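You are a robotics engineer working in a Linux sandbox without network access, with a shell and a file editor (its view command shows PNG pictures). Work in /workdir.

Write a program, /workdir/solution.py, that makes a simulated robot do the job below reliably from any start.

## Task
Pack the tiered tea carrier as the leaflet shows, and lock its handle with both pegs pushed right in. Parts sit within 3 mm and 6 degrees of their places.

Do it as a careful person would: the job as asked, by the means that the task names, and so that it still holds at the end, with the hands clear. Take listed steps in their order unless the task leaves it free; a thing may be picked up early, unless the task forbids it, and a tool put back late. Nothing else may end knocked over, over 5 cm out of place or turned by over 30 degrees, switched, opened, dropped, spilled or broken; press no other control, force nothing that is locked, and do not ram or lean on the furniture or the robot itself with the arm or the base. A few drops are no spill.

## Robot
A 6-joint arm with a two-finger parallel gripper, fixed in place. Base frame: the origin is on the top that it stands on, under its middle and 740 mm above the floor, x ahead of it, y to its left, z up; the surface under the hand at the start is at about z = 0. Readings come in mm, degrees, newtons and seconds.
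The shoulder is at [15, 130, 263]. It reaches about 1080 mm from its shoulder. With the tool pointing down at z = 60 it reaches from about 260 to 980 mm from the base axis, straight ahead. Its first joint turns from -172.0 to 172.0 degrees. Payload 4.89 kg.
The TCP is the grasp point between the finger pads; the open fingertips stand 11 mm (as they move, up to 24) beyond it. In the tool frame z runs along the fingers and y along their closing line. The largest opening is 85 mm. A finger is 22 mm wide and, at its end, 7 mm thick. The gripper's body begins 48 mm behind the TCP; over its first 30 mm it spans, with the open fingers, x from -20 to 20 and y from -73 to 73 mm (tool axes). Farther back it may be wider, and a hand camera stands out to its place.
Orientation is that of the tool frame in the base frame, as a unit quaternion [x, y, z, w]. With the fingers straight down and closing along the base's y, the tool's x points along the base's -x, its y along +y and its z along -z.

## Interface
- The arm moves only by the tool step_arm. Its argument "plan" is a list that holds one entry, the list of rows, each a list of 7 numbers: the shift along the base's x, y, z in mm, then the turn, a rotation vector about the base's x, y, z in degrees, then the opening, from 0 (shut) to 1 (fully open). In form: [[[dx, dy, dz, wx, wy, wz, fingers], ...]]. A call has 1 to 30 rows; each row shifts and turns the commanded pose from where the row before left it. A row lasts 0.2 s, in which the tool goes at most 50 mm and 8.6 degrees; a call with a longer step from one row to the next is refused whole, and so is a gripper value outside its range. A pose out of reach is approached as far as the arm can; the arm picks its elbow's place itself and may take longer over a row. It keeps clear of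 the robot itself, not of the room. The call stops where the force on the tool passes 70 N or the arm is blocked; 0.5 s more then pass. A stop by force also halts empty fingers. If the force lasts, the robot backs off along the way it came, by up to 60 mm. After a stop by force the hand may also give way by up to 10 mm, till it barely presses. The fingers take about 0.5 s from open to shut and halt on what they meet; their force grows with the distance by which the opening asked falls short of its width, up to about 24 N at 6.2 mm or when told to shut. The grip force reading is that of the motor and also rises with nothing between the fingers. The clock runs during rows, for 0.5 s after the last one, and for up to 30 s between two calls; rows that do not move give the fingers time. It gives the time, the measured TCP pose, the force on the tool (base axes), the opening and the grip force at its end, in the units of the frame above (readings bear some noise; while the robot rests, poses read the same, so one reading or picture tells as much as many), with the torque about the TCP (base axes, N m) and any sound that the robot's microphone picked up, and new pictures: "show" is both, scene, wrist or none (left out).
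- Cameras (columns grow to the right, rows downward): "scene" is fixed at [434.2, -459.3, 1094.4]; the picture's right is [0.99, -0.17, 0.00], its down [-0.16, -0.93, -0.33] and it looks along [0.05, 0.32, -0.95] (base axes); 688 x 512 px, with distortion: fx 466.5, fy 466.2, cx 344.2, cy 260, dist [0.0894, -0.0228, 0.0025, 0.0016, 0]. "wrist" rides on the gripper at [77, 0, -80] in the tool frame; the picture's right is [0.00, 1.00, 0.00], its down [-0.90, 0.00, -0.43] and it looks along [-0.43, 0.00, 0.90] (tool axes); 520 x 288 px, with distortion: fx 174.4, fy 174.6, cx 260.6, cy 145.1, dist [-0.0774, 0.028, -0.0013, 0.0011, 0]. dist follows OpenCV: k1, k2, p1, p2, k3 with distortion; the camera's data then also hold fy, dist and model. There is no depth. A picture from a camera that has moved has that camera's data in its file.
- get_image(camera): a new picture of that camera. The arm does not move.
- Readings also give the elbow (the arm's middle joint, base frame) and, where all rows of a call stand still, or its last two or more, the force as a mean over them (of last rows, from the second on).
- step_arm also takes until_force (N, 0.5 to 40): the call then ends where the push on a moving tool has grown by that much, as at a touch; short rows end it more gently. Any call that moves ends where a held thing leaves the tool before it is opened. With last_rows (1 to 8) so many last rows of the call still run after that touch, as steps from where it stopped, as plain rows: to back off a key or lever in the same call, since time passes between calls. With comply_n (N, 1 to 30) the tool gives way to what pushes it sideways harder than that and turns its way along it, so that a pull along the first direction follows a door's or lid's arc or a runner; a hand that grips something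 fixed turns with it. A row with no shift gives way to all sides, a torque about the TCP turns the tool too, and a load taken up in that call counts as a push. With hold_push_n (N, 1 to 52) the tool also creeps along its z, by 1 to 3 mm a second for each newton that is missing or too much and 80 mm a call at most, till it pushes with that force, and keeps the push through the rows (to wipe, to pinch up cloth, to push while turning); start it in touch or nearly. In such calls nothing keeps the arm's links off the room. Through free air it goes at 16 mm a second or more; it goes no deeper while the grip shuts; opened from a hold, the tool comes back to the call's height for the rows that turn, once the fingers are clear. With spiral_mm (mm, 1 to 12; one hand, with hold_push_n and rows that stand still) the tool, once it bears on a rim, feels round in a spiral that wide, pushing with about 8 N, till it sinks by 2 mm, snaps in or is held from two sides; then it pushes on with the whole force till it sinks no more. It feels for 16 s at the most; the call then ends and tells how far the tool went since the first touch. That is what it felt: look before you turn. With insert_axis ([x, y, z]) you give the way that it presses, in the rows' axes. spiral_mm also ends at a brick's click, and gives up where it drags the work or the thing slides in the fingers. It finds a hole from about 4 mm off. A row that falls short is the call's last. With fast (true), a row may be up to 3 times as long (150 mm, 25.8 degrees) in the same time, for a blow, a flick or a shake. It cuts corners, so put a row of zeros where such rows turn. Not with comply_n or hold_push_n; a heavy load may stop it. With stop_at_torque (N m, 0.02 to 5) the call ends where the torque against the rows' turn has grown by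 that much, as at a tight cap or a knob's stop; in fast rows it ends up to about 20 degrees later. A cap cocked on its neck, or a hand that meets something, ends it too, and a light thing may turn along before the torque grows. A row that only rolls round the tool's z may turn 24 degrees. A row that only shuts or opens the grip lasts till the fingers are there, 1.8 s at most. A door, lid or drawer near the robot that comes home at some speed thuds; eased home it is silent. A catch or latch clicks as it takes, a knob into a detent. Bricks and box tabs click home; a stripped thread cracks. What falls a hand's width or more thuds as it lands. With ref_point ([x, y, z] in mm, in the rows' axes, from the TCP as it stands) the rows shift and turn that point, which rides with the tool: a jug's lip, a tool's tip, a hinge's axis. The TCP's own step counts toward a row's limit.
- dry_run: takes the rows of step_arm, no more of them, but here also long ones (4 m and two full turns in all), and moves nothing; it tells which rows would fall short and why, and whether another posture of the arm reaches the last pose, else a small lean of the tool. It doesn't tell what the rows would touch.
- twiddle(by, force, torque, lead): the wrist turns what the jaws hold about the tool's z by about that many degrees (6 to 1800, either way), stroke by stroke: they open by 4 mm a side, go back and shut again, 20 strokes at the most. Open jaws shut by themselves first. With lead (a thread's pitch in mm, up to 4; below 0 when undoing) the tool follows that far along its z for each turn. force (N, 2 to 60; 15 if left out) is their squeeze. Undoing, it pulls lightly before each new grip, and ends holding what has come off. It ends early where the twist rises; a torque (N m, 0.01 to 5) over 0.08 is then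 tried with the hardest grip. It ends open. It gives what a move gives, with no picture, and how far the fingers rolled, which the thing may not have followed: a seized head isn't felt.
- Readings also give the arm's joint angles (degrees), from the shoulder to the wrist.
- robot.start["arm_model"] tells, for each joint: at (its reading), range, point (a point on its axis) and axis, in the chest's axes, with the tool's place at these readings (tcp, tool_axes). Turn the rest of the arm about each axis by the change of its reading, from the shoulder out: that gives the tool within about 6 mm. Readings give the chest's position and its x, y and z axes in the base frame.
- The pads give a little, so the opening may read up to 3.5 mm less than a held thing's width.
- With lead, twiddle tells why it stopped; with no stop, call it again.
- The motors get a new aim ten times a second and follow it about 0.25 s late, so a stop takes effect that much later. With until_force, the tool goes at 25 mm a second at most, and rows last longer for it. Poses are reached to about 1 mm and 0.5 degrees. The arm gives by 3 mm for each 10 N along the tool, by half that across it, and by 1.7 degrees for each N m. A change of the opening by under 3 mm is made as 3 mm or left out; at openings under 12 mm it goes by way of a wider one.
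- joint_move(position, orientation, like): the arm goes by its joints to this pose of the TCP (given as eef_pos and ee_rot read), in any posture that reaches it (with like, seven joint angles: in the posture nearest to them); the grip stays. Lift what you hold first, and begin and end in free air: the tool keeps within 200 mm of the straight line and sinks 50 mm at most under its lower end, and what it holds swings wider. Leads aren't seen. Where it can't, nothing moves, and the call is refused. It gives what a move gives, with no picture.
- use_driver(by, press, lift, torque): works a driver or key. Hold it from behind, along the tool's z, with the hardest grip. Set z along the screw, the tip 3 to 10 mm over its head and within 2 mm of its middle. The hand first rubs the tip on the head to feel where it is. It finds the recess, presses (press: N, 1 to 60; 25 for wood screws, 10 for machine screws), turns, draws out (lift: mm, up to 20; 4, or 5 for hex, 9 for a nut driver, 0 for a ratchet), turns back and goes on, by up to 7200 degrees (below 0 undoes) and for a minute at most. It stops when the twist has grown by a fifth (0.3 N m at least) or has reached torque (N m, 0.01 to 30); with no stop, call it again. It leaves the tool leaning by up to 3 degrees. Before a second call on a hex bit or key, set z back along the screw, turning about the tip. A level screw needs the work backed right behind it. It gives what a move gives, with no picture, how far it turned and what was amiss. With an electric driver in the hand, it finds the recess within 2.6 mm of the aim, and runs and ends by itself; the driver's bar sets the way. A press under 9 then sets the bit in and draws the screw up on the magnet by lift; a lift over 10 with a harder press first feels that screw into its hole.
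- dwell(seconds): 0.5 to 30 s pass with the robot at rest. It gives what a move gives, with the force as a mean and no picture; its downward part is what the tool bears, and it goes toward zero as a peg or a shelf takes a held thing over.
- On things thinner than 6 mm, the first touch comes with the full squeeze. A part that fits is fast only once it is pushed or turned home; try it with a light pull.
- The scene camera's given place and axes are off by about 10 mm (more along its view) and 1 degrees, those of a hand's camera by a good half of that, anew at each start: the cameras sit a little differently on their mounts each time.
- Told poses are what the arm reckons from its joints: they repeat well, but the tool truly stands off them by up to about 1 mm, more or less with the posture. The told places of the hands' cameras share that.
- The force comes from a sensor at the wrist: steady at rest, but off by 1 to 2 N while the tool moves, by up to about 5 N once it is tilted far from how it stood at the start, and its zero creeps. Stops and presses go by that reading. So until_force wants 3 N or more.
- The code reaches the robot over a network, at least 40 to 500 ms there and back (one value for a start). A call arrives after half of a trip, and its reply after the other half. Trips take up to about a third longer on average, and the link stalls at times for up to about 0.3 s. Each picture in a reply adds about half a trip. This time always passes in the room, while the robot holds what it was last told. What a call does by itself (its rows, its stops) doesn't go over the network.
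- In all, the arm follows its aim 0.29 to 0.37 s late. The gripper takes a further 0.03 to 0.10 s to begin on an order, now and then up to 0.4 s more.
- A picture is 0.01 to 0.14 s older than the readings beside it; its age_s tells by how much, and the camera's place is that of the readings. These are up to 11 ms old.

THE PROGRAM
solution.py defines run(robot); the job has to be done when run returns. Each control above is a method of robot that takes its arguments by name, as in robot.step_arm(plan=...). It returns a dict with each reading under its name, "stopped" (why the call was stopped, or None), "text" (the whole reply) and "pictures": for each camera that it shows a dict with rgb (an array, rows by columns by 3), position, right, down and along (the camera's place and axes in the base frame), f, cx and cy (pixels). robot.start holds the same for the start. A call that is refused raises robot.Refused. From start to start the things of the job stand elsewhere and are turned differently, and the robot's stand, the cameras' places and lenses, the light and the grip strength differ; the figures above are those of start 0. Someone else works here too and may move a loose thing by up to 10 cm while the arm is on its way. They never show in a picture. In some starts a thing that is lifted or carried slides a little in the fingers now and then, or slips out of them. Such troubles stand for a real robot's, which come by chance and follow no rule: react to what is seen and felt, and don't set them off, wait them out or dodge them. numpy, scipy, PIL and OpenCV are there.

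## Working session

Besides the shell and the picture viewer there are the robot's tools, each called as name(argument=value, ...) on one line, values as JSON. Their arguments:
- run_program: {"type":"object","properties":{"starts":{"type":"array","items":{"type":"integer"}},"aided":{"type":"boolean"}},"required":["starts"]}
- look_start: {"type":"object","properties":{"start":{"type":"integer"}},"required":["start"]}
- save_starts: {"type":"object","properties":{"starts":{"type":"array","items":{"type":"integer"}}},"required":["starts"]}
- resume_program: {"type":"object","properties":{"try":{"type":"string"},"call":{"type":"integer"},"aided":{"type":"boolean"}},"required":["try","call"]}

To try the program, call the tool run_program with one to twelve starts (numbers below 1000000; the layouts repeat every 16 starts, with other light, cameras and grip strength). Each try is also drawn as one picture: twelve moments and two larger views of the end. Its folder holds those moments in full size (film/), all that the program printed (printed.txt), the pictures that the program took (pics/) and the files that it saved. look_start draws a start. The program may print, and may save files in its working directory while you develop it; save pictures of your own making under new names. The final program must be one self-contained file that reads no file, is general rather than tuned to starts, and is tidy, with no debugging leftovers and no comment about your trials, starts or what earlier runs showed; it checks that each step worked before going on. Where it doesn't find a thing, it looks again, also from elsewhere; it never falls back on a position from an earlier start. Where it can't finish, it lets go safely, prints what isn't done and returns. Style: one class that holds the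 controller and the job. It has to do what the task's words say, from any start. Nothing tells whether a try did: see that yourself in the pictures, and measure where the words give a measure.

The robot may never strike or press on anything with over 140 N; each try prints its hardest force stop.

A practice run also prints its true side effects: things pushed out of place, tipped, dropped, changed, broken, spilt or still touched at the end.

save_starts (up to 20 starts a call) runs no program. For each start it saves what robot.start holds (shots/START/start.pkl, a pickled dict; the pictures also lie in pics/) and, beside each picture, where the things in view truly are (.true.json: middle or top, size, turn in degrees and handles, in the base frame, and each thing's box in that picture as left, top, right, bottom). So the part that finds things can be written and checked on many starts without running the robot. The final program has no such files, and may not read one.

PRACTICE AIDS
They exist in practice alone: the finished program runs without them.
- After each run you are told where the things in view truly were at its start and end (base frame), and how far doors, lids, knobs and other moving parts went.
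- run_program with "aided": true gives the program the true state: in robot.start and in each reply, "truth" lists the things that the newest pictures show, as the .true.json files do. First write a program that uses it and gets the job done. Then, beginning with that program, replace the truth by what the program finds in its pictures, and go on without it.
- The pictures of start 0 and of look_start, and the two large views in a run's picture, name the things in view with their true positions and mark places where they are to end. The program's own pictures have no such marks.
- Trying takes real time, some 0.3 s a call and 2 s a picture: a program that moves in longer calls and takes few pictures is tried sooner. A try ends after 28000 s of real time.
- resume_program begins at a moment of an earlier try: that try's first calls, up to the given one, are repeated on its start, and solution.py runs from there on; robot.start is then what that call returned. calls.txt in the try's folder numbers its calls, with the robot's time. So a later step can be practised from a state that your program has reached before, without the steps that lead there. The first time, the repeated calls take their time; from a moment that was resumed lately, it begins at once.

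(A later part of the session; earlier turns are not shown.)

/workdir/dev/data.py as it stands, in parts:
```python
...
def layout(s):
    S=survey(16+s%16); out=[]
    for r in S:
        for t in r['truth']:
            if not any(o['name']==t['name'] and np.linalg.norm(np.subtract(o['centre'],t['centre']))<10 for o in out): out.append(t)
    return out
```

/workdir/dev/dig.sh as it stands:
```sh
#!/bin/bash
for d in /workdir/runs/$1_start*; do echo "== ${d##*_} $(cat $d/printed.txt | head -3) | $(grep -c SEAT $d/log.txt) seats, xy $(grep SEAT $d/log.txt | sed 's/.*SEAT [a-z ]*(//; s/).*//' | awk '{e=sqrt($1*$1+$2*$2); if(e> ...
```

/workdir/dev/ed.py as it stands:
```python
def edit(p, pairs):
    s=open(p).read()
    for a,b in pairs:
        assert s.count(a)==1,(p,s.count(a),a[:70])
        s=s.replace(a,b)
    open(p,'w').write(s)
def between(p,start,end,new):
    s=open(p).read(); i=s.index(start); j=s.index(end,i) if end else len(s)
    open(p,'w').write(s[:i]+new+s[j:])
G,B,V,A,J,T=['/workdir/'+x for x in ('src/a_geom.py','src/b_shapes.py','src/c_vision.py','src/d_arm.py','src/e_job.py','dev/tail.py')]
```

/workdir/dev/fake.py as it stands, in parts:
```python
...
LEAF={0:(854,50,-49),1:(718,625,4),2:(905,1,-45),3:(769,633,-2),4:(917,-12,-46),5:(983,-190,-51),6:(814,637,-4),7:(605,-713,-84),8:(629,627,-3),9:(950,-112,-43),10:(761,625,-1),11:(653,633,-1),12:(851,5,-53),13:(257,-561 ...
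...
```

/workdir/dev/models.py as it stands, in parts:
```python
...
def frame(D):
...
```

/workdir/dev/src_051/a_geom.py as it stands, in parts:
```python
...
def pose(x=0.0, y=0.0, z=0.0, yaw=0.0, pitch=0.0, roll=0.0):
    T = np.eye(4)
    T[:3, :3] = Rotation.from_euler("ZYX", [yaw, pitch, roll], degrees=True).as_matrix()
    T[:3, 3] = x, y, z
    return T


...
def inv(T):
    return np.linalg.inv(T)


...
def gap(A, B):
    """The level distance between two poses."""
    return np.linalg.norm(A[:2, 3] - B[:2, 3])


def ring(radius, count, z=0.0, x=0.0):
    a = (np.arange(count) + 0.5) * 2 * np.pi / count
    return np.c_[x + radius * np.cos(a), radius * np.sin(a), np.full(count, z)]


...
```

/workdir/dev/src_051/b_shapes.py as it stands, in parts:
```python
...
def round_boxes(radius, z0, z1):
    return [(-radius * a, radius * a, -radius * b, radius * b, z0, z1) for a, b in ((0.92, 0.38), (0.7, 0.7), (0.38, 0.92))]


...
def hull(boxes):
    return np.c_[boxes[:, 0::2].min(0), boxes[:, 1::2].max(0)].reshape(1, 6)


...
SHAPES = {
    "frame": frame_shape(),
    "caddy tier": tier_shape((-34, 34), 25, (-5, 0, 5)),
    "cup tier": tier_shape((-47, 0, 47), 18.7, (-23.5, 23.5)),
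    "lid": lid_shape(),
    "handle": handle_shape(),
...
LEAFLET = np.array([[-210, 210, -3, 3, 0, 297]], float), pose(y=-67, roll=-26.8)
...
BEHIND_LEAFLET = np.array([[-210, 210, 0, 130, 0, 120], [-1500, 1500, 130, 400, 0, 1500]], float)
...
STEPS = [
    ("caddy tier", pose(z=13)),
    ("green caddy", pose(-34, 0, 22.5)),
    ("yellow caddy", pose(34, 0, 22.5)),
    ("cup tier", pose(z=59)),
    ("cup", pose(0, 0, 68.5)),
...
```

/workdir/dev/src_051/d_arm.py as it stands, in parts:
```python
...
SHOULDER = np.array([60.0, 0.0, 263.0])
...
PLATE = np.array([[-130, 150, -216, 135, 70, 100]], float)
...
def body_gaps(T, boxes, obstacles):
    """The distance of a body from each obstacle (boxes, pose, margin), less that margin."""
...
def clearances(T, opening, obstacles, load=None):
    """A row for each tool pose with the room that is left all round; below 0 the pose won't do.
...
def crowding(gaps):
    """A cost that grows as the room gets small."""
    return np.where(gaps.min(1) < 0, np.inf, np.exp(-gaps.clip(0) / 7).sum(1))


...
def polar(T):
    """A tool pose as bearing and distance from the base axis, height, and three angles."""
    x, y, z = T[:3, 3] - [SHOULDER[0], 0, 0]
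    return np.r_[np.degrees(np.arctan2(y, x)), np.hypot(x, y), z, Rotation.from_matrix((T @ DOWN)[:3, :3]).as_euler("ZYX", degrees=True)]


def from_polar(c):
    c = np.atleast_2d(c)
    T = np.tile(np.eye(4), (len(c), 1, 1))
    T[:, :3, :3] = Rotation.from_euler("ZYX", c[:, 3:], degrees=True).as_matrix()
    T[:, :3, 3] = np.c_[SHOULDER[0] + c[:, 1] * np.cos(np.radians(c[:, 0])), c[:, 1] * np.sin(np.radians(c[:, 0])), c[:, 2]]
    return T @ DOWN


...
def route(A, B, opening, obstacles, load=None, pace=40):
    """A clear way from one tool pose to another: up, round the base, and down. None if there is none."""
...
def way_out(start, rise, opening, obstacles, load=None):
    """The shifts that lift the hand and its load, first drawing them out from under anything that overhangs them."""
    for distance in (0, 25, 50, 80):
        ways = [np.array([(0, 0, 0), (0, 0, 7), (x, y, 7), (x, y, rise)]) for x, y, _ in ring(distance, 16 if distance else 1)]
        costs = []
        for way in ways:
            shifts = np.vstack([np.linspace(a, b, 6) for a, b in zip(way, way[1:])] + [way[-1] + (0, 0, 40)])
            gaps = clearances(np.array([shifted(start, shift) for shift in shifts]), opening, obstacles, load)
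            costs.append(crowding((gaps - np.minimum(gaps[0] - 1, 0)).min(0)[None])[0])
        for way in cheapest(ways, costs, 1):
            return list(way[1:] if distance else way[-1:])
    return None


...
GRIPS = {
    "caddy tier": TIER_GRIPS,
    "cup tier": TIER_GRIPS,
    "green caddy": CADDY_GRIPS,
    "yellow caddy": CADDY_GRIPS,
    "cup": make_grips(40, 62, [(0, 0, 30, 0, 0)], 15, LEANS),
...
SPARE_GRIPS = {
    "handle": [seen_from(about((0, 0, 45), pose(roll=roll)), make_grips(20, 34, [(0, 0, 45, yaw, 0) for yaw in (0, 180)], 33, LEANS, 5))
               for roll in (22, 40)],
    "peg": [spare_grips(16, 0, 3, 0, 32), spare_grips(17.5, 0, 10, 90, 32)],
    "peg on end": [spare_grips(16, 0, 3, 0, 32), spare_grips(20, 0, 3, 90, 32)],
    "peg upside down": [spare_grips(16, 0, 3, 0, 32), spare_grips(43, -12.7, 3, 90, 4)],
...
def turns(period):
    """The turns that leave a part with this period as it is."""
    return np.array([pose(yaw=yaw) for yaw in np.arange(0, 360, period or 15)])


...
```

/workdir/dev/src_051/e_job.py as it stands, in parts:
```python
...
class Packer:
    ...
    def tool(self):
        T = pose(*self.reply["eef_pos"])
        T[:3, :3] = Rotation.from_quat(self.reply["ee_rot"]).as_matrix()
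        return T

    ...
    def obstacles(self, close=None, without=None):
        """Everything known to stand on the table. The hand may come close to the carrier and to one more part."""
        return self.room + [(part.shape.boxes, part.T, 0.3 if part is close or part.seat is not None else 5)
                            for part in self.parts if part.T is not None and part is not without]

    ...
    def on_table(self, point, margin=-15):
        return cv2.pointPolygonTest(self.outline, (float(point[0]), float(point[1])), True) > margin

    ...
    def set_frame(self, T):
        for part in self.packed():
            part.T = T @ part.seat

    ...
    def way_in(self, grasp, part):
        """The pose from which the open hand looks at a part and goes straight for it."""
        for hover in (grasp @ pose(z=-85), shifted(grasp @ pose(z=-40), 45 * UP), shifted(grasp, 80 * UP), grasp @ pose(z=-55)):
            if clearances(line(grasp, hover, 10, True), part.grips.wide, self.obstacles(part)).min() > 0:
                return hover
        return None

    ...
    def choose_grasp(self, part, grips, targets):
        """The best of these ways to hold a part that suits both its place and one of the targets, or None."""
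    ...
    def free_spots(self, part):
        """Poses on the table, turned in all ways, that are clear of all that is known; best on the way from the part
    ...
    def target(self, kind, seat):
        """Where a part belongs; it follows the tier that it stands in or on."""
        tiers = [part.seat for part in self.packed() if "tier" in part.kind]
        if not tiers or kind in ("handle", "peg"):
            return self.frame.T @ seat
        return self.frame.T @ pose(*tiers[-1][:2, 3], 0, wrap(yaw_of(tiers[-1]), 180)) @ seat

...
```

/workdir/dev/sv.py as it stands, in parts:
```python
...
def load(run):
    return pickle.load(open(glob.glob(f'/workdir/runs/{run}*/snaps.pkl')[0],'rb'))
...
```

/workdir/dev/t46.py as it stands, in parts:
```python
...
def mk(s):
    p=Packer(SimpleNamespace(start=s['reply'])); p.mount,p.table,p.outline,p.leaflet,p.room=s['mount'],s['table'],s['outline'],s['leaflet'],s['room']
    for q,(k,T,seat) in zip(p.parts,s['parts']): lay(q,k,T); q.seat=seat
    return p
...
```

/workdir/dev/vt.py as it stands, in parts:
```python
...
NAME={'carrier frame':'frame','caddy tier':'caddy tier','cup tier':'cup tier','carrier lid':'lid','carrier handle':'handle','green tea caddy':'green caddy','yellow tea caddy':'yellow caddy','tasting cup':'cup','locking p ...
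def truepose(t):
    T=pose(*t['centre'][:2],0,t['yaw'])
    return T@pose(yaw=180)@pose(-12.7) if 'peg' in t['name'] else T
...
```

run_program(starts=[70006,567884,678893,789902,890911,11200,22401,33602,44803,56004,67205,78406])

```text
start 70006: the program ran to its end; ended at 1084 s after 370 calls; force stops 0; side effects: none; picture: runs/051_start70006/film.png
truly, at the start (base frame, mm): carrier frame middle [473.0, 367.0, 84.0], turned 83.0 degrees; caddy tier middle [244.0, 446.0, 26.0], turned -174.0 degrees; green tea caddy middle [124.0, 200.0, 17.0], turned 142.0 degrees; yellow tea caddy middle [67.0, 375.0, 17.0], turned -99.0 degrees; cup tier middle [279.0, 215.0, 26.0], turned -14.0 degrees; tasting cup middle [894.0, 280.0, 17.0], turned 61.0 degrees; tasting cup middle [949.0, 419.0, 17.0], turned 121.0 degrees; tasting cup middle [704.0, 191.0, 17.0], turned -18.0 degrees; carrier lid middle [736.0, 362.0, 16.0], turned -156.0 degrees; carrier handle middle [568.0, 154.0, 26.0], turned 137.0 degrees; locking peg middle [596.0, 395.0, 10.0], turned -76.0 degrees; locking peg middle [786.0, 241.0, 10.0], turned -86.0 degrees
truly, at the end (base frame, mm): carrier frame middle [474.0, 368.0, 84.0], turned 84.0 degrees; caddy tier middle [474.0, 368.0, 39.0], turned -96.0 degrees; cup tier middle [475.0, 368.0, 85.0], turned -97.0 degrees; carrier lid middle [475.0, 368.0, 121.0], turned 84.0 degrees; carrier handle middle [474.0, 369.0, 165.0], turned 84.0 degrees; locking peg middle [465.0, 280.0, 161.0], turned -96.0 degrees; locking peg middle [484.0, 456.0, 161.0], turned 84.0 degrees; tea carrier leaflet middle [805.0, 637.0, 133.0], turned -5.0 degrees

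start 567884: the program ran to its end; ended at 706 s after 269 calls; force stops 0; side effects: none; picture: runs/051_start567884/film.png
truly, at the start (base frame, mm): carrier frame middle [428.0, -41.0, 84.0], turned -26.0 degrees; caddy tier middle [473.0, 290.0, 26.0], turned -118.0 degrees; green tea caddy middle [129.0, 190.0, 17.0], turned -134.0 degrees; yellow tea caddy middle [262.0, 321.0, 17.0], turned 43.0 degrees; cup tier middle [256.0, 94.0, 26.0], turned -32.0 degrees; tasting cup middle [636.0, -320.0, 17.0], turned 27.0 degrees; tasting cup middle [791.0, -181.0, 17.0], turned -87.0 degrees; tasting cup middle [802.0, -340.0, 17.0], turned -3.0 degrees; carrier lid middle [647.0, -101.0, 16.0], turned 49.0 degrees; carrier handle middle [298.0, -189.0, 26.0], turned -14.0 degrees; locking peg middle [422.0, -270.0, 10.0], turned 56.0 degrees; locking peg middle [698.0, -238.0, 10.0], turned 156.0 degrees
truly, at the end (base frame, mm): carrier frame middle [429.0, -42.0, 84.0], turned -27.0 degrees; caddy tier middle [429.0, -42.0, 39.0], turned 153.0 degrees; cup tier middle [428.0, -42.0, 85.0], turned -27.0 degrees; carrier lid middle [428.0, -42.0, 121.0], turned -27.0 degrees; carrier handle middle [429.0, -42.0, 165.0], turned -27.0 degrees; locking peg middle [508.0, -81.0, 161.0], turned -27.0 degrees; locking peg middle [350.0, -2.0, 161.0], turned 153.0 degrees

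start 678893: the program ran to its end; ended at 674 s after 235 calls; force stops 0; side effects: none; picture: runs/051_start678893/film.png
truly, at the start (base frame, mm): carrier frame middle [467.0, -342.0, 84.0], turned -95.0 degrees; caddy tier middle [655.0, -527.0, 26.0], turned -60.0 degrees; green tea caddy middle [821.0, -413.0, 17.0], turned 68.0 degrees; yellow tea caddy middle [939.0, -293.0, 17.0], turned 61.0 degrees; cup tier middle [743.0, -192.0, 26.0], turned -171.0 degrees; tasting cup middle [350.0, -196.0, 17.0], turned 61.0 degrees; tasting cup middle [131.0, -292.0, 17.0], turned 116.0 degrees; tasting cup middle [249.0, -384.0, 17.0], turned -86.0 degrees; carrier lid middle [293.0, -59.0, 16.0], turned 179.0 degrees; carrier handle middle [509.0, -132.0, 26.0], turned 24.0 degrees; locking peg middle [359.0, -333.0, 10.0], turned 106.0 degrees; locking peg middle [269.0, -325.0, 10.0], turned 77.0 degrees; tea carrier leaflet middle [257.0, -561.0, 133.0], turned 180.0 degrees
truly, at the end (base frame, mm): carrier frame middle [467.0, -342.0, 84.0], turned -95.0 degrees; caddy tier middle [468.0, -342.0, 39.0], turned -95.0 degrees; cup tier middle [468.0, -342.0, 85.0], turned -95.0 degrees; carrier lid middle [469.0, -342.0, 121.0], turned 86.0 degrees; carrier handle middle [467.0, -342.0, 165.0], turned 86.0 degrees; locking peg middle [460.0, -430.0, 161.0], turned -95.0 degrees; locking peg middle [474.0, -254.0, 161.0], turned 85.0 degrees

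start 789902: the program ran to its end; ended at 721 s after 237 calls; force stops 0; side effects: none; picture: runs/051_start789902/film.png
truly, at the start (base frame, mm): carrier frame middle [514.0, 9.0, 84.0], turned -160.0 degrees; caddy tier middle [400.0, 208.0, 26.0], turned -9.0 degrees; green tea caddy middle [241.0, -113.0, 17.0], turned -2.0 degrees; yellow tea caddy middle [228.0, 290.0, 17.0], turned 164.0 degrees; cup tier middle [231.0, 77.0, 26.0], turned -51.0 degrees; tasting cup middle [816.0, -241.0, 17.0], turned -61.0 degrees; tasting cup middle [705.0, -436.0, 17.0], turned -153.0 degrees; tasting cup middle [842.0, -436.0, 17.0], turned 40.0 degrees; carrier lid middle [660.0, -127.0, 16.0], turned -158.0 degrees; carrier handle middle [329.0, -205.0, 26.0], turned 38.0 degrees; locking peg middle [412.0, -312.0, 10.0], turned 104.0 degrees; locking peg middle [566.0, -401.0, 10.0], turned -167.0 degrees
truly, at the end (base frame, mm): carrier frame middle [514.0, 9.0, 84.0], turned -160.0 degrees; caddy tier middle [514.0, 9.0, 39.0], turned -160.0 degrees; cup tier middle [514.0, 9.0, 85.0], turned 20.0 degrees; carrier lid middle [514.0, 9.0, 121.0], turned -160.0 degrees; carrier handle middle [514.0, 9.0, 165.0], turned -160.0 degrees; locking peg middle [431.0, -22.0, 161.0], turned -160.0 degrees; locking peg middle [597.0, 39.0, 161.0], turned 20.0 degrees; tea carrier leaflet middle [930.0, -56.0, 133.0], turned -42.0 degrees

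start 890911: the program ran to its end; ended at 634 s after 150 calls; force stops 0; side effects: none; picture: runs/051_start890911/film.png
truly, at the start (base frame, mm): carrier frame middle [434.0, 299.0, 84.0], turned -34.0 degrees; caddy tier middle [197.0, 303.0, 26.0], turned -3.0 degrees; yellow tea caddy middle [163.0, 418.0, 17.0], turned 12.0 degrees; cup tier middle [202.0, 102.0, 26.0], turned -10.0 degrees; tasting cup middle [600.0, 36.0, 17.0], turned 164.0 degrees; tasting cup middle [949.0, 107.0, 17.0], turned 38.0 degrees; tasting cup middle [538.0, 443.0, 17.0], turned 176.0 degrees; carrier lid middle [737.0, 256.0, 16.0], turned -162.0 degrees; carrier handle middle [428.0, 46.0, 26.0], turned 2.0 degrees; locking peg middle [590.0, 199.0, 10.0], turned -137.0 degrees; locking peg middle [844.0, 102.0, 10.0], turned 151.0 degrees
truly, at the end (base frame, mm): carrier frame middle [402.0, 205.0, 84.0], turned -32.0 degrees; caddy tier middle [402.0, 205.0, 39.0], turned -32.0 degrees; green tea caddy middle [430.0, 188.0, 38.0], turned -99.0 degrees; yellow tea caddy middle [373.0, 224.0, 38.0], turned -44.0 degrees; cup tier middle [202.0, 102.0, 26.0], turned -10.0 degrees; tasting cup middle [600.0, 36.0, 17.0], turned 164.0 degrees; tasting cup middle [949.0, 107.0, 17.0], turned 38.0 degrees; tasting cup middle [538.0, 443.0, 17.0], turned 176.0 degrees; carrier lid middle [737.0, 256.0, 16.0], turned -162.0 degrees; carrier handle middle [428.0, 46.0, 26.0], turned 2.0 degrees; locking peg middle [590.0, 199.0, 10.0], turned -137.0 degrees; locking peg middle [844.0, 102.0, 10.0], turned 151.0 degrees
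Not done, because there is no way to hold the cup tier. Still to be packed: cup tier, cup, cup, cup, lid, handle, peg, peg.

start 11200: the program ran to its end; ended at 711 s after 244 calls; force stops 0; side effects: none; picture: runs/051_start11200/film.png
truly, at the start (base frame, mm): carrier frame middle [523.0, -25.0, 84.0], turned 46.0 degrees; caddy tier middle [413.0, 185.0, 26.0], turned -90.0 degrees; green tea caddy middle [337.0, -29.0, 17.0], turned -76.0 degrees; yellow tea caddy middle [260.0, 300.0, 17.0], turned 5.0 degrees; cup tier middle [218.0, 104.0, 26.0], turned -40.0 degrees; tasting cup middle [729.0, -485.0, 17.0], turned 174.0 degrees; tasting cup middle [691.0, -370.0, 17.0], turned -95.0 degrees; tasting cup middle [798.0, -224.0, 17.0], turned 94.0 degrees; carrier lid middle [719.0, -125.0, 16.0], turned 136.0 degrees; carrier handle middle [317.0, -134.0, 26.0], turned 133.0 degrees; locking peg middle [458.0, -195.0, 10.0], turned 52.0 degrees; locking peg middle [533.0, -196.0, 10.0], turned -171.0 degrees
truly, at the end (base frame, mm): carrier frame middle [523.0, -25.0, 84.0], turned 46.0 degrees; caddy tier middle [524.0, -25.0, 39.0], turned -134.0 degrees; cup tier middle [524.0, -25.0, 85.0], turned -134.0 degrees; carrier lid middle [524.0, -25.0, 121.0], turned -134.0 degrees; carrier handle middle [524.0, -25.0, 165.0], turned 46.0 degrees; locking peg middle [462.0, -89.0, 161.0], turned -134.0 degrees; locking peg middle [585.0, 39.0, 161.0], turned 46.0 degrees; tea carrier leaflet middle [850.0, 45.0, 133.0], turned -49.0 degrees

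start 22401: the program ran to its end; ended at 684 s after 242 calls; force stops 0; side effects: none; picture: runs/051_start22401/film.png
truly, at the start (base frame, mm): carrier frame middle [527.0, 391.0, 84.0], turned 30.0 degrees; caddy tier middle [240.0, 387.0, 26.0], turned 86.0 degrees; green tea caddy middle [-42.0, 260.0, 17.0], turned 18.0 degrees; yellow tea caddy middle [30.0, 341.0, 17.0], turned -4.0 degrees; cup tier middle [157.0, 185.0, 26.0], turned -25.0 degrees; tasting cup middle [773.0, 336.0, 17.0], turned -111.0 degrees; tasting cup middle [925.0, 361.0, 17.0], turned -128.0 degrees; tasting cup middle [825.0, 417.0, 17.0], turned 147.0 degrees; carrier lid middle [689.0, 97.0, 16.0], turned -67.0 degrees; carrier handle middle [420.0, 154.0, 26.0], turned -149.0 degrees; locking peg middle [704.0, 324.0, 10.0], turned -111.0 degrees; locking peg middle [710.0, 247.0, 10.0], turned -104.0 degrees
truly, at the end (base frame, mm): carrier frame middle [527.0, 391.0, 84.0], turned 30.0 degrees; caddy tier middle [528.0, 391.0, 39.0], turned 29.0 degrees; cup tier middle [528.0, 391.0, 85.0], turned 29.0 degrees; carrier lid middle [527.0, 391.0, 121.0], turned -151.0 degrees; carrier handle middle [527.0, 391.0, 165.0], turned -150.0 degrees; locking peg middle [604.0, 435.0, 161.0], turned 30.0 degrees; tea carrier leaflet middle [716.0, 623.0, 133.0], turned 4.0 degrees

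start 33602: the program ran to its end; ended at 715 s after 235 calls; force stops 0; side effects: none; picture: runs/051_start33602/film.png
truly, at the start (base frame, mm): carrier frame middle [526.0, -50.0, 84.0], turned 37.0 degrees; caddy tier middle [454.0, 126.0, 26.0], turned -149.0 degrees; yellow tea caddy middle [416.0, 263.0, 17.0], turned -148.0 degrees; cup tier middle [234.0, -16.0, 26.0], turned -41.0 degrees; tasting cup middle [624.0, -353.0, 17.0], turned 40.0 degrees; tasting cup middle [749.0, -434.0, 17.0], turned 125.0 degrees; tasting cup middle [804.0, -327.0, 17.0], turned 40.0 degrees; carrier lid middle [755.0, -155.0, 16.0], turned -118.0 degrees; carrier handle middle [460.0, -197.0, 26.0], turned -50.0 degrees; locking peg middle [583.0, -157.0, 10.0], turned 28.0 degrees; locking peg middle [644.0, -276.0, 10.0], turned -114.0 degrees
truly, at the end (base frame, mm): carrier frame middle [526.0, -50.0, 84.0], turned 37.0 degrees; caddy tier middle [525.0, -50.0, 39.0], turned 37.0 degrees; cup tier middle [526.0, -50.0, 85.0], turned -143.0 degrees; carrier lid middle [525.0, -50.0, 121.0], turned 37.0 degrees; carrier handle middle [526.0, -50.0, 165.0], turned -143.0 degrees; locking peg middle [455.0, -104.0, 161.0], turned -143.0 degrees; locking peg middle [596.0, 3.0, 161.0], turned 37.0 degrees; tea carrier leaflet middle [909.0, -5.0, 133.0], turned -45.0 degrees

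start 44803: the program ran to its end; ended at 686 s after 241 calls; force stops 0; side effects: none; picture: runs/051_start44803/film.png
truly, at the start (base frame, mm): carrier frame middle [483.0, 305.0, 84.0], turned 133.0 degrees; caddy tier middle [251.0, 415.0, 26.0], turned -170.0 degrees; yellow tea caddy middle [6.0, 314.0, 17.0], turned -121.0 degrees; cup tier middle [237.0, 195.0, 26.0], turned -30.0 degrees; tasting cup middle [677.0, 466.0, 17.0], turned 163.0 degrees; tasting cup middle [893.0, 194.0, 17.0], turned -128.0 degrees; tasting cup middle [686.0, 56.0, 17.0], turned 2.0 degrees; carrier lid middle [902.0, 412.0, 16.0], turned 141.0 degrees; carrier handle middle [524.0, 101.0, 26.0], turned -5.0 degrees; locking peg middle [719.0, 378.0, 10.0], turned -27.0 degrees; locking peg middle [813.0, 231.0, 10.0], turned 99.0 degrees
truly, at the end (base frame, mm): carrier frame middle [484.0, 304.0, 84.0], turned 134.0 degrees; caddy tier middle [484.0, 304.0, 39.0], turned 134.0 degrees; cup tier middle [484.0, 304.0, 85.0], turned -47.0 degrees; carrier lid middle [484.0, 303.0, 121.0], turned -47.0 degrees; carrier handle middle [484.0, 304.0, 165.0], turned 134.0 degrees; locking peg middle [545.0, 240.0, 161.0], turned -46.0 degrees; locking peg middle [423.0, 368.0, 161.0], turned 134.0 degrees

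start 56004: the program ran to its end; ended at 728 s after 242 calls; force stops 0; side effects: none; picture: runs/051_start56004/film.png
truly, at the start (base frame, mm): carrier frame middle [543.0, 62.0, 84.0], turned 145.0 degrees; caddy tier middle [351.0, 172.0, 26.0], turned -109.0 degrees; green tea caddy middle [231.0, 262.0, 17.0], turned -46.0 degrees; yellow tea caddy middle [196.0, 378.0, 17.0], turned -78.0 degrees; cup tier middle [248.0, -25.0, 26.0], turned -29.0 degrees; tasting cup middle [639.0, -412.0, 17.0], turned -139.0 degrees; tasting cup middle [766.0, -393.0, 17.0], turned -90.0 degrees; tasting cup middle [824.0, -341.0, 17.0], turned 43.0 degrees; carrier lid middle [685.0, -106.0, 16.0], turned 85.0 degrees; carrier handle middle [389.0, -279.0, 26.0], turned 127.0 degrees; locking peg middle [554.0, -251.0, 10.0], turned 178.0 degrees; locking peg middle [617.0, -335.0, 10.0], turned -8.0 degrees
truly, at the end (base frame, mm): carrier frame middle [542.0, 63.0, 84.0], turned 145.0 degrees; caddy tier middle [542.0, 63.0, 39.0], turned 145.0 degrees; cup tier middle [543.0, 63.0, 85.0], turned -35.0 degrees; carrier lid middle [542.0, 63.0, 121.0], turned -35.0 degrees; carrier handle middle [541.0, 63.0, 165.0], turned 145.0 degrees; locking peg middle [614.0, 12.0, 161.0], turned -35.0 degrees; locking peg middle [469.0, 114.0, 161.0], turned 145.0 degrees

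start 67205: the program ran to its end; ended at 723 s after 242 calls; force stops 0; side effects: none; picture: runs/051_start67205/film.png
truly, at the start (base frame, mm): carrier frame middle [587.0, -134.0, 84.0], turned 56.0 degrees; caddy tier middle [526.0, 83.0, 26.0], turned -37.0 degrees; green tea caddy middle [398.0, 180.0, 17.0], turned 97.0 degrees; yellow tea caddy middle [317.0, 111.0, 17.0], turned -75.0 degrees; cup tier middle [318.0, -71.0, 26.0], turned -45.0 degrees; tasting cup middle [794.0, -316.0, 17.0], turned -103.0 degrees; tasting cup middle [826.0, -513.0, 17.0], turned -115.0 degrees; tasting cup middle [941.0, -426.0, 17.0], turned -158.0 degrees; carrier lid middle [623.0, -417.0, 16.0], turned 148.0 degrees; carrier handle middle [353.0, -367.0, 26.0], turned 145.0 degrees; locking peg middle [516.0, -289.0, 10.0], turned 34.0 degrees; locking peg middle [672.0, -300.0, 10.0], turned 138.0 degrees
truly, at the end (base frame, mm): carrier frame middle [586.0, -136.0, 84.0], turned 56.0 degrees; caddy tier middle [586.0, -137.0, 39.0], turned -124.0 degrees; cup tier middle [585.0, -137.0, 85.0], turned 56.0 degrees; carrier lid middle [585.0, -137.0, 121.0], turned 56.0 degrees; carrier handle middle [586.0, -136.0, 165.0], turned -124.0 degrees; locking peg middle [536.0, -209.0, 161.0], turned -124.0 degrees; locking peg middle [636.0, -63.0, 161.0], turned 56.0 degrees

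start 78406: the program ran to its end; ended at 628 s after 234 calls; force stops 0; side effects: none; picture: runs/051_start78406/film.png
truly, at the start (base frame, mm): carrier frame middle [473.0, 367.0, 84.0], turned 83.0 degrees; caddy tier middle [244.0, 446.0, 26.0], turned -174.0 degrees; green tea caddy middle [124.0, 200.0, 17.0], turned 142.0 degrees; yellow tea caddy middle [67.0, 375.0, 17.0], turned -99.0 degrees; cup tier middle [279.0, 215.0, 26.0], turned -14.0 degrees; tasting cup middle [894.0, 280.0, 17.0], turned 61.0 degrees; tasting cup middle [949.0, 419.0, 17.0], turned 121.0 degrees; tasting cup middle [704.0, 191.0, 17.0], turned -18.0 degrees; carrier lid middle [736.0, 362.0, 16.0], turned -156.0 degrees; carrier handle middle [568.0, 154.0, 26.0], turned 137.0 degrees; locking peg middle [596.0, 395.0, 10.0], turned -76.0 degrees; locking peg middle [786.0, 241.0, 10.0], turned -86.0 degrees
truly, at the end (base frame, mm): carrier frame middle [474.0, 368.0, 84.0], turned 83.0 degrees; caddy tier middle [473.0, 368.0, 39.0], turned -97.0 degrees; cup tier middle [473.0, 369.0, 85.0], turned -97.0 degrees; carrier lid middle [474.0, 368.0, 121.0], turned -97.0 degrees; carrier handle middle [474.0, 368.0, 165.0], turned 83.0 degrees; locking peg middle [463.0, 280.0, 161.0], turned -97.0 degrees; locking peg middle [484.0, 456.0, 161.0], turned 83.0 degrees; tea carrier leaflet middle [805.0, 637.0, 133.0], turned -5.0 degrees
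```

```bash
cd /workdir; dev/dig.sh 051 | cut -c1-260; grep -A12 "SEAT yellow" runs/051_start890911/log.txt | cut -c1-120
```

```text
== start11200  | 9 seats, xy 1.6 z 0.3 | 13.4 0.9 15.1 0.7  | 
== start22401  | 9 seats, xy 0.9 z 0.6 | 13.1 -0.6 13.2 0.1  | 
== start33602  | 9 seats, xy 1.0 z 0.7 | 14.0 -0.3 14.7 0.6  | 
== start44803  | 9 seats, xy 0.9 z 0.5 | 14.9 0.4 13.9 0.2  | 
== start56004  | 9 seats, xy 1.1 z 0.2 | 15.0 0.2 14.3 0.7  | 
== start567884  | 9 seats, xy 1.2 z 1.5 | 13.9 0.1 13.1 0.1  | [225]  the peg slipped;
== start67205  | 9 seats, xy 1.1 z 1.7 | 14.1 0.6 15.1 0.7  | 
== start678893  | 9 seats, xy 1.7 z 1.7 | 12.7 0.8 13.9 0.3  | 
== start70006  | 9 seats, xy 0.9 z 0.5 | 13.9 None 0.6 14.5 -0.2  | [169]  the lid slipped;[200]  the handle slipped;[269]  the peg slipped;
== start78406  | 9 seats, xy 1.0 z 0.7 | 13.8 1.0 14.5 -0.3  | 
== start789902  | 9 seats, xy 1.6 z 0.6 | 15.1 0.6 13.9 0.2  | 
== start890911 Not done, because there is no way to hold the cup tier. Still to be packed: cup tier, cup, cup, cup, lid, handle, peg, peg. | 3 seats, xy 0.8 z 0.0 |  | [34]  the carrier has been moved;[85]  there is no way to hold the cup tier;[92]  there is n
[84]  SEAT yellow caddy (-0.6 -0.6 -1.1)(0.1 -0.6 0.0) 0.92
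[84] GRASP cup tier 6 None cpu 5.7 t 268.1
[85] GRASP cup tier 6 None cpu 13.6 t 268.1
[85] TROUBLE there is no way to hold the cup tier
[89]  track handle True (-0.7 -0.1 -0.2) 0.6
[91]  carrier (0.2 -0.9 -0.2)(-0.0 0.0 -0.0) True 0.90/189
[91] hunted cup tier (201 102 -0 170 0)
[91] GRASP cup tier 6 None cpu 6.3 t 297.6
[92] GRASP cup tier 6 None cpu 13.6 t 297.6
[92] TROUBLE there is no way to hold the cup tier
[96]  track handle True (0.0 -0.3 -0.3) 0.46
[98]  carrier (-0.2 -0.1 -0.2)(-0.0 0.0 -0.0) True 0.91/190
[98] hunted cup tier (201 102 -0 170 0)
```

View /workdir/runs/051_start890911/film.png

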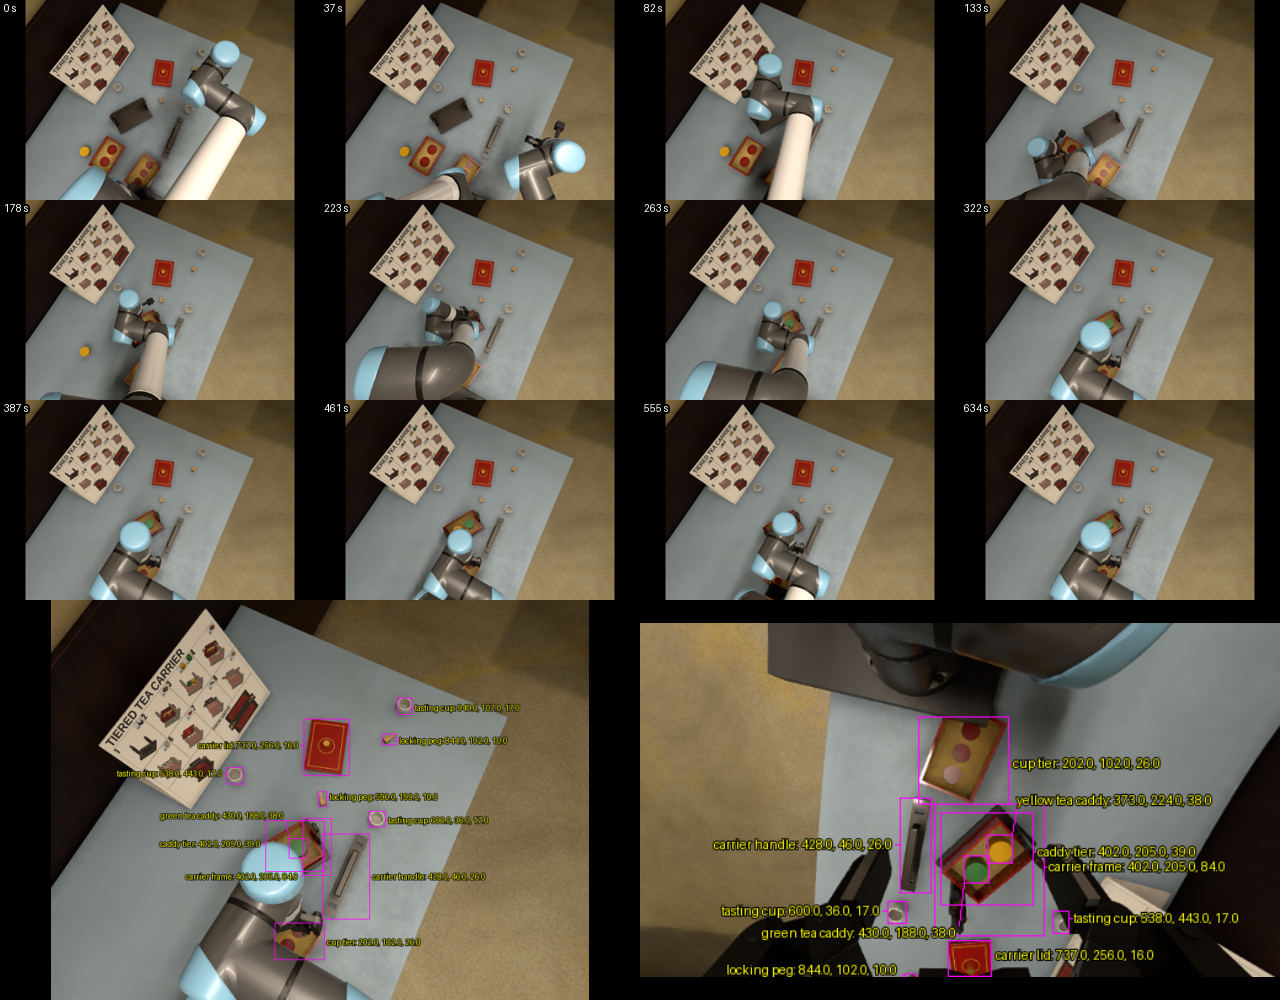

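```bash
cd /workdir/dev; cat > t60.py <<'E'
from t46 import *
import collections,time
S=load('051_start890911'); s=[s for s in S if s['call']==84][0]; s2=S[S.index(s)+1] if False else [x for x in S if x['call']>84][0]
p=mk(s2); p.reply=s['reply']; p.in_reach=lambda path: True
part=p.parts[4]; part.T=s['parts'][4][1]; grips=part.grips=GRIPS['cup tier']
sides=part.T@turns(180); takes=(sides[:,None]@grips.poses).reshape(-1,4,4); others=p.obstacles(without=part)
g=clearances(takes,grips.wide,p.obstacles(part)); ok=np.where(g.min(1)>=0)[0]; print(len(takes),len(ok))
free=clearances(takes,grips.wide,[]); print('without obstacles',(free.min(1)>=0).sum())
for k in ok[np.argsort(crowding(g[ok]))][:40]:
    grasp=takes[k]; i=k%len(grips.poses)
    hover=p.way_in(grasp,part)
    sh=way_out(grasp,grips.rise,grips.width,others,(part.shape.boxes,inv(grips.poses[i]),others))
    path=None if hover is None else route(p.tool(),hover,grips.wide,p.obstacles(),None,42)
    print(polar(grasp).round(),grasp[:3,3].round(),round(g[k].min(),1),g[k].argmin(),'in',hover is not None,'out',sh and sh[-1].round(),'route',path is not None)
pickle.dump((s,s2),open('/tmp/s60.pkl','wb'))
E
python3 t60.py; cat fake.py | head -50
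```

```text
416 34
without obstacles 52
[ 17. 162.  44. 171. -48.  -0.] [215.  47.  44.] 6.7 28 in True out None route True
[ 44. 218.  45. 171. -40.  -0.] [216. 152.  45.] 6.9 28 in True out None route True
[ 15. 175.  45. 171. -40.  -0.] [229.  45.  45.] 6.9 28 in True out None route True
[ 47. 210.  44. 171. -48.  -0.] [202. 155.  44.] 6.7 28 in True out None route True
[ 51. 202.  44. 171. -48.  -0.] [187. 157.  44.] 6.7 28 in True out None route True
[ 19. 148.  44. 171. -48.  -0.] [200.  49.  44.] 6.7 28 in True out None route True
[ 48. 210.  45. 171. -40.  -0.] [201. 155.  45.] 6.9 28 in True out None route True
[ 41. 227.  46. 171. -32.  -0.] [230. 150.  46.] 7.0 28 in True out None route True
[ 41. 227.  45. 171. -40.  -0.] [231. 150.  45.] 6.9 28 in True out None route True
[ 44. 218.  44. 171. -48.  -0.] [217. 152.  44.] 6.7 28 in True out None route True
[ 17. 161.  45. 171. -40.  -0.] [214.  47.  45.] 6.9 28 in True out None route True
[ 51. 202.  45. 171. -40.  -0.] [187. 157.  45.] 6.9 28 in True out None route True
[ 23. 135.  44. 171. -48.  -0.] [185.  52.  44.] 6.7 28 in True out None route True
[ 45. 217.  46. 171. -32.  -0.] [215. 152.  46.] 7.0 28 in True out None route True
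[ 39. 236.  46. 171. -32.  -0.] [245. 148.  46.] 7.0 28 in True out None route True
[ 15. 175.  44. 171. -48.  -0.] [230.  45.  44.] 4.5 28 in True out None route True
[ 39. 235.  46. 171. -24.  -0.] [243. 148.  46.] 7.1 28 in True out None route True
[ 48. 209.  46. 171. -32.  -0.] [200. 155.  46.] 7.0 28 in True out None route True
[ 20. 148.  45. 171. -40.  -0.] [199.  50.  45.] 6.9 28 in True out None route True
[ 41. 228.  44. 171. -48.  -0.] [232. 150.  44.] 6.7 28 in True out None route True
[ 26. 246.  46. -99. -24.  -0.] [281. 108.  46.] 7.1 28 in True out None route True
[ 15. 174.  46. 171. -32.  -0.] [228.  45.  46.] 5.6 8 in True out None route True
[ 38. 237.  45. 171. -40.  -0.] [246. 147.  45.] 5.9 25 in True out None route True
[ 23. 238.  46. -99. -32.  -0.] [278.  94.  46.] 7.0 28 in True out None route True
[ 42. 226.  46. 171. -24.  -0.] [228. 150.  46.] 4.5 8 in True out None route True
[ 20. 230.  46. -99. -32.  -0.] [276.  80.  46.] 7.0 28 in True out None route True
[ 26. 123.  44. 171. -48.  -0.] [170.  54.  44.] 6.7 28 in True out None route True
[ 51. 201.  46. 171. -32.  -0.] [185. 157.  46.] 1.5 8 in True out None route True
[ 23. 237.  46. -99. -24.  -0.] [278.  93.  46.] 1.5 8 in True out None route True
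[ 23. 135.  45. 171. -40.  -0.] [184.  52.  45.] 0.4 8 in True out None route True
[ 20. 148.  45.  -9.  40.   0.] [199.  50.  45.] 0.2 11 in True out None route True
[ 15. 174.  46.  -9.  32.   0.] [228.  45.  46.] 3.2 11 in True out None route True
[ 23. 237.  46.  81.  24.   0.] [278.  93.  46.] 1.5 8 in True out None route True
[ 23. 135.  45.  -9.  40.   0.] [184.  52.  45.] 0.4 8 in True out None route True
import sys,time,pickle,traceback
sys.path.insert(0,'/workdir/dev')
from vt import *
exec(open('/workdir/src/e_job.py').read())
LEAF={0:(854,50,-49),1:(718,625,4),2:(905,1,-45),3:(769,633,-2),4:(917,-12,-46),5:(983,-190,-51),6:(814,637,-4),7:(605,-713,-84),8:(629,627,-3),9:(950,-112,-43),10:(761,625,-1),11:(653,633,-1),12:(851,5,-53),13:(257,-561,180),14:(940,-47,-43),15:(616,593,-3)}
class Rob:
    Refused=RuntimeError
    def __init__(s,T): s.T=T; s.t=0; s.start=s.rep(85); s.p=None
    def rep(s,o): return dict(eef_pos=s.T[:3,3].tolist(),ee_rot=Rotation.from_matrix(s.T[:3,:3]).as_quat().tolist(),opening=o,stopped=None,time_s=s.t,wrist_force=[0,0,0])
    def step_arm(s,plan,**k):
        for r in plan[0]:
            assert np.linalg.norm(r[:3])<=50 and np.linalg.norm(r[3:6])<=8.6,r
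            s.T=s.T.copy(); s.T[:3,3]+=r[:3]; s.T[:3,:3]=Rotation.from_rotvec(r[3:6],degrees=True).as_matrix()@s.T[:3,:3]; s.t+=.2
        return s.rep(r[6]*85 or s.w)
    def dry_run(s,plan): return {}
def make(s,jit=None):
    class P(Packer):
        def snap(self,path=None,**k):
            self.move([self.tool()] if path is None else path); return SimpleNamespace(tool=self.tool())
        def last_view(self): return SimpleNamespace(tool=self.tool())
        def attempt(self,*a):
            t=super().attempt(*a)
            if t: print('   ',t)
            return t
        def lower(self,t):
            self.move(line(self.tool(),self.aim(t,(0,0,0)),2,True)); return 0
        def peg_gap(self,part,seat,v):
            self.k=getattr(self,'k',0)+1; return 14*(self.k%2)
        def overview(self): return SimpleNamespace(maps={'table':np.ones((2,2))},valid=np.ones((2,2)),camera=np.eye(4),K=np.eye(3))
        def track(self,part,v): self.robot.w=GRIPS[part.kind].width; return True
        def track_held(self,*a): pass
        def track_carrier(self,*a): return True
        def note_put(self,*a): pass
        def note_seat(self,*a): pass
        def take_stock(self):
            Lf=pose(*LEAF[s][:2],0,LEAF[s][2])@pose(y=-29)
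            self.room=[(LEAFLET[0],Lf@LEAFLET[1],14),(BEHIND_LEAFLET,Lf,14)]
            for t in layout(s):
                k=NAME[t['name']]
                for p in self.parts:
                    if p.kind==k and p.T is None: p.T=truepose(t); break
            b=polar(self.frame.T)[0]; self.robot.T=from_polar((b,450,330,b+180,-10,0))[0]; self.reply=self.robot.rep(85)
    return P(Rob(np.eye(4)))
def fit_edges(shape,T,*a,**k): return SimpleNamespace(T=T,share=1,count=100)
if __name__=='__main__':
    for s in map(int,sys.argv[1:]):
        p=make(s); t0=time.time()
        try: p.pack(); e='ok'
        except Trouble as x: e=str(x)
        print(s,e,sum(q.seat is not None for q in p.parts),p.held and p.held.part.kind,round(p.robot.t),round(time.time()-t0))
```

```bash
cd /workdir; python3 - <<'E'
exec(open('/workdir/dev/ed.py').read())
edit(A,[("    for distance in (0, 25, 50, 80):\n","    for distance in (0, 25, 50, 80, 120, 160):\n")])
E
cd dev; python3 t60.py | head -8; cat > t61.py <<'E'
from t46 import *
import sys,time
from fake import LEAF
OUT={}
def world(s,outline):
    p=Packer(SimpleNamespace(start={})); p.in_reach=lambda path: True
    Lf=pose(*LEAF[s][:2],0,LEAF[s][2])@pose(y=-29); p.leaflet=Lf; p.room=[(LEAFLET[0],Lf@LEAFLET[1],14),(BEHIND_LEAFLET,Lf,14)]; p.outline=outline
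    p.overview=lambda: SimpleNamespace(maps={'table':np.ones((2,2))},valid=np.ones((2,2)),camera=np.eye(4),K=np.eye(3))
    for t in layout(s):
        for q in p.parts:
            if q.kind==NAME[t['name']] and q.T is None: q.T=truepose(t); break
    return p
def feasible(p,part,kind,seat):
    T=from_polar((polar(p.frame.T)[0],max(420,polar(p.frame.T)[1]),260,polar(p.frame.T)[0]+180,-10,0))[0]
    p.reply=dict(eef_pos=T[:3,3],ee_rot=Rotation.from_matrix(T[:3,:3]).as_quat())
    if p.choose_grasp(part,GRIPS[kind],p.target(kind,seat)@turns(SHAPES[kind].period)): return 'ok'
    spots=p.free_spots(part)
    return 'shift' if any(p.choose_grasp(part,g,spots) for g in [GRIPS[kind],*SPARE_GRIPS.get(kind,())]) else 'FAIL'
def displace(p,q,d):
    T=pose(*d)@q.T; old,q.T=q.T,None
    others=[(b,pl,0) for b,pl,_ in p.obstacles()]+[(PLATE,np.eye(4),0),(np.array(round_boxes(75,0,200),float),pose(SHOULDER[0]-60),0)]
    ok=p.on_table(T[:3,3],30) and body_gaps(T[None],hull(q.shape.boxes),others).min()>3
    q.T=T if ok else old; return ok
def outlines():
    import os
    if not os.path.exists('/tmp/outl.pkl'):
        o={}
        for s in range(16):
            n=96+s; o[s]=load(f'046_start{n}' if n<100 else f'047_start{n}')[-1]['outline']
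        pickle.dump(o,open('/tmp/outl.pkl','wb'))
    return pickle.load(open('/tmp/outl.pkl','rb'))
def scenario(s,who,d):
    p=world(s,O[s])
    if any(q.T is None for q in p.parts) or not displace(p,p.parts[who],d): return None
    return p
def steps(p):
    for (kind,seat),part in zip(STEPS,p.parts[1:]):
        yield kind,seat,part
        part.seat=seat; p.set_frame(p.frame.T)
O=outlines()
if __name__=='__main__':
    n=0
    for s in map(int,sys.argv[2:]):
        for who in ([0] if sys.argv[1]=='f' else [1,2,3,4,9]):
            for d in ring(100,8)[:] if who==0 else np.vstack([ring(100,6),ring(55,3)]):
                p=scenario(s,who,d)
                if p is None or (who and polar(p.parts[who].T)[1]>min(330,polar(pose(*-d)@p.parts[who].T)[1])): continue
                for kind,seat,part in steps(p):
                    if polar(part.T)[1]<330 or gap(part.T,p.frame.T)<190:
                        if who and gap(part.T,p.parts[who].T)>220: continue
                        t=time.time(); r=feasible(p,part,kind,seat); n+=1
                        if r!='ok': print(s,who,d.round()[:2],kind,part.T[:2,3].round(),round(polar(part.T)[1]),r,round(time.time()-t),flush=True)
    print('checked',n)
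E
python3 -c "import t61"; (OMP_NUM_THREADS=1 timeout 400 python3 t61.py f 0 1 2 3 4 5 6 7 > /tmp/a.txt 2>&1 &); OMP_NUM_THREADS=1 timeout 400 python3 t61.py f 8 9 10 11 12 13 14 15 > /tmp/b.txt 2>&1; sleep 5; cat /tmp/a.txt /tmp/b.txt
```

```text
416 34
without obstacles 52
[ 17. 162.  44. 171. -48.  -0.] [215.  47.  44.] 6.7 28 in True out [-23. 118.  45.] route True
[ 44. 218.  45. 171. -40.  -0.] [216. 152.  45.] 6.9 28 in True out None route True
[ 15. 175.  45. 171. -40.  -0.] [229.  45.  45.] 6.9 28 in True out [-23. 118.  45.] route True
[ 47. 210.  44. 171. -48.  -0.] [202. 155.  44.] 6.7 28 in True out None route True
[ 51. 202.  44. 171. -48.  -0.] [187. 157.  44.] 6.7 28 in True out None route True
[ 19. 148.  44. 171. -48.  -0.] [200.  49.  44.] 6.7 28 in True out [-23. 118.  45.] route True
Traceback (most recent call last):
  File "/workdir/dev/t61.py", line 46, in <module>
    p=scenario(s,who,d)
  File "/workdir/dev/t61.py", line 33, in scenario
    p=world(s,O[s])
  File "/workdir/dev/t61.py", line 9, in world
    for t in layout(s):
             ~~~~~~^^^
  File "/workdir/dev/data.py", line 6, in layout
    S=survey(16+s%16); out=[]
  File "/workdir/dev/data.py", line 3, in survey
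    f=glob.glob(f'/workdir/runs/00[67]_start{s}/shots.pkl')[0]
      ~~~~~~~~~~~~~~~~~~~~~~~~~~~~~~~~~~~~~~~~~~~~~~~~~~~~~^^^
IndexError: list index out of range
Traceback (most recent call last):
  File "/workdir/dev/t61.py", line 46, in <module>
    p=scenario(s,who,d)
  File "/workdir/dev/t61.py", line 33, in scenario
    p=world(s,O[s])
  File "/workdir/dev/t61.py", line 9, in world
    for t in layout(s):
             ~~~~~~^^^
  File "/workdir/dev/data.py", line 6, in layout
    S=survey(16+s%16); out=[]
  File "/workdir/dev/data.py", line 3, in survey
    f=glob.glob(f'/workdir/runs/00[67]_start{s}/shots.pkl')[0]
      ~~~~~~~~~~~~~~~~~~~~~~~~~~~~~~~~~~~~~~~~~~~~~~~~~~~~~^^^
IndexError: list index out of range
```

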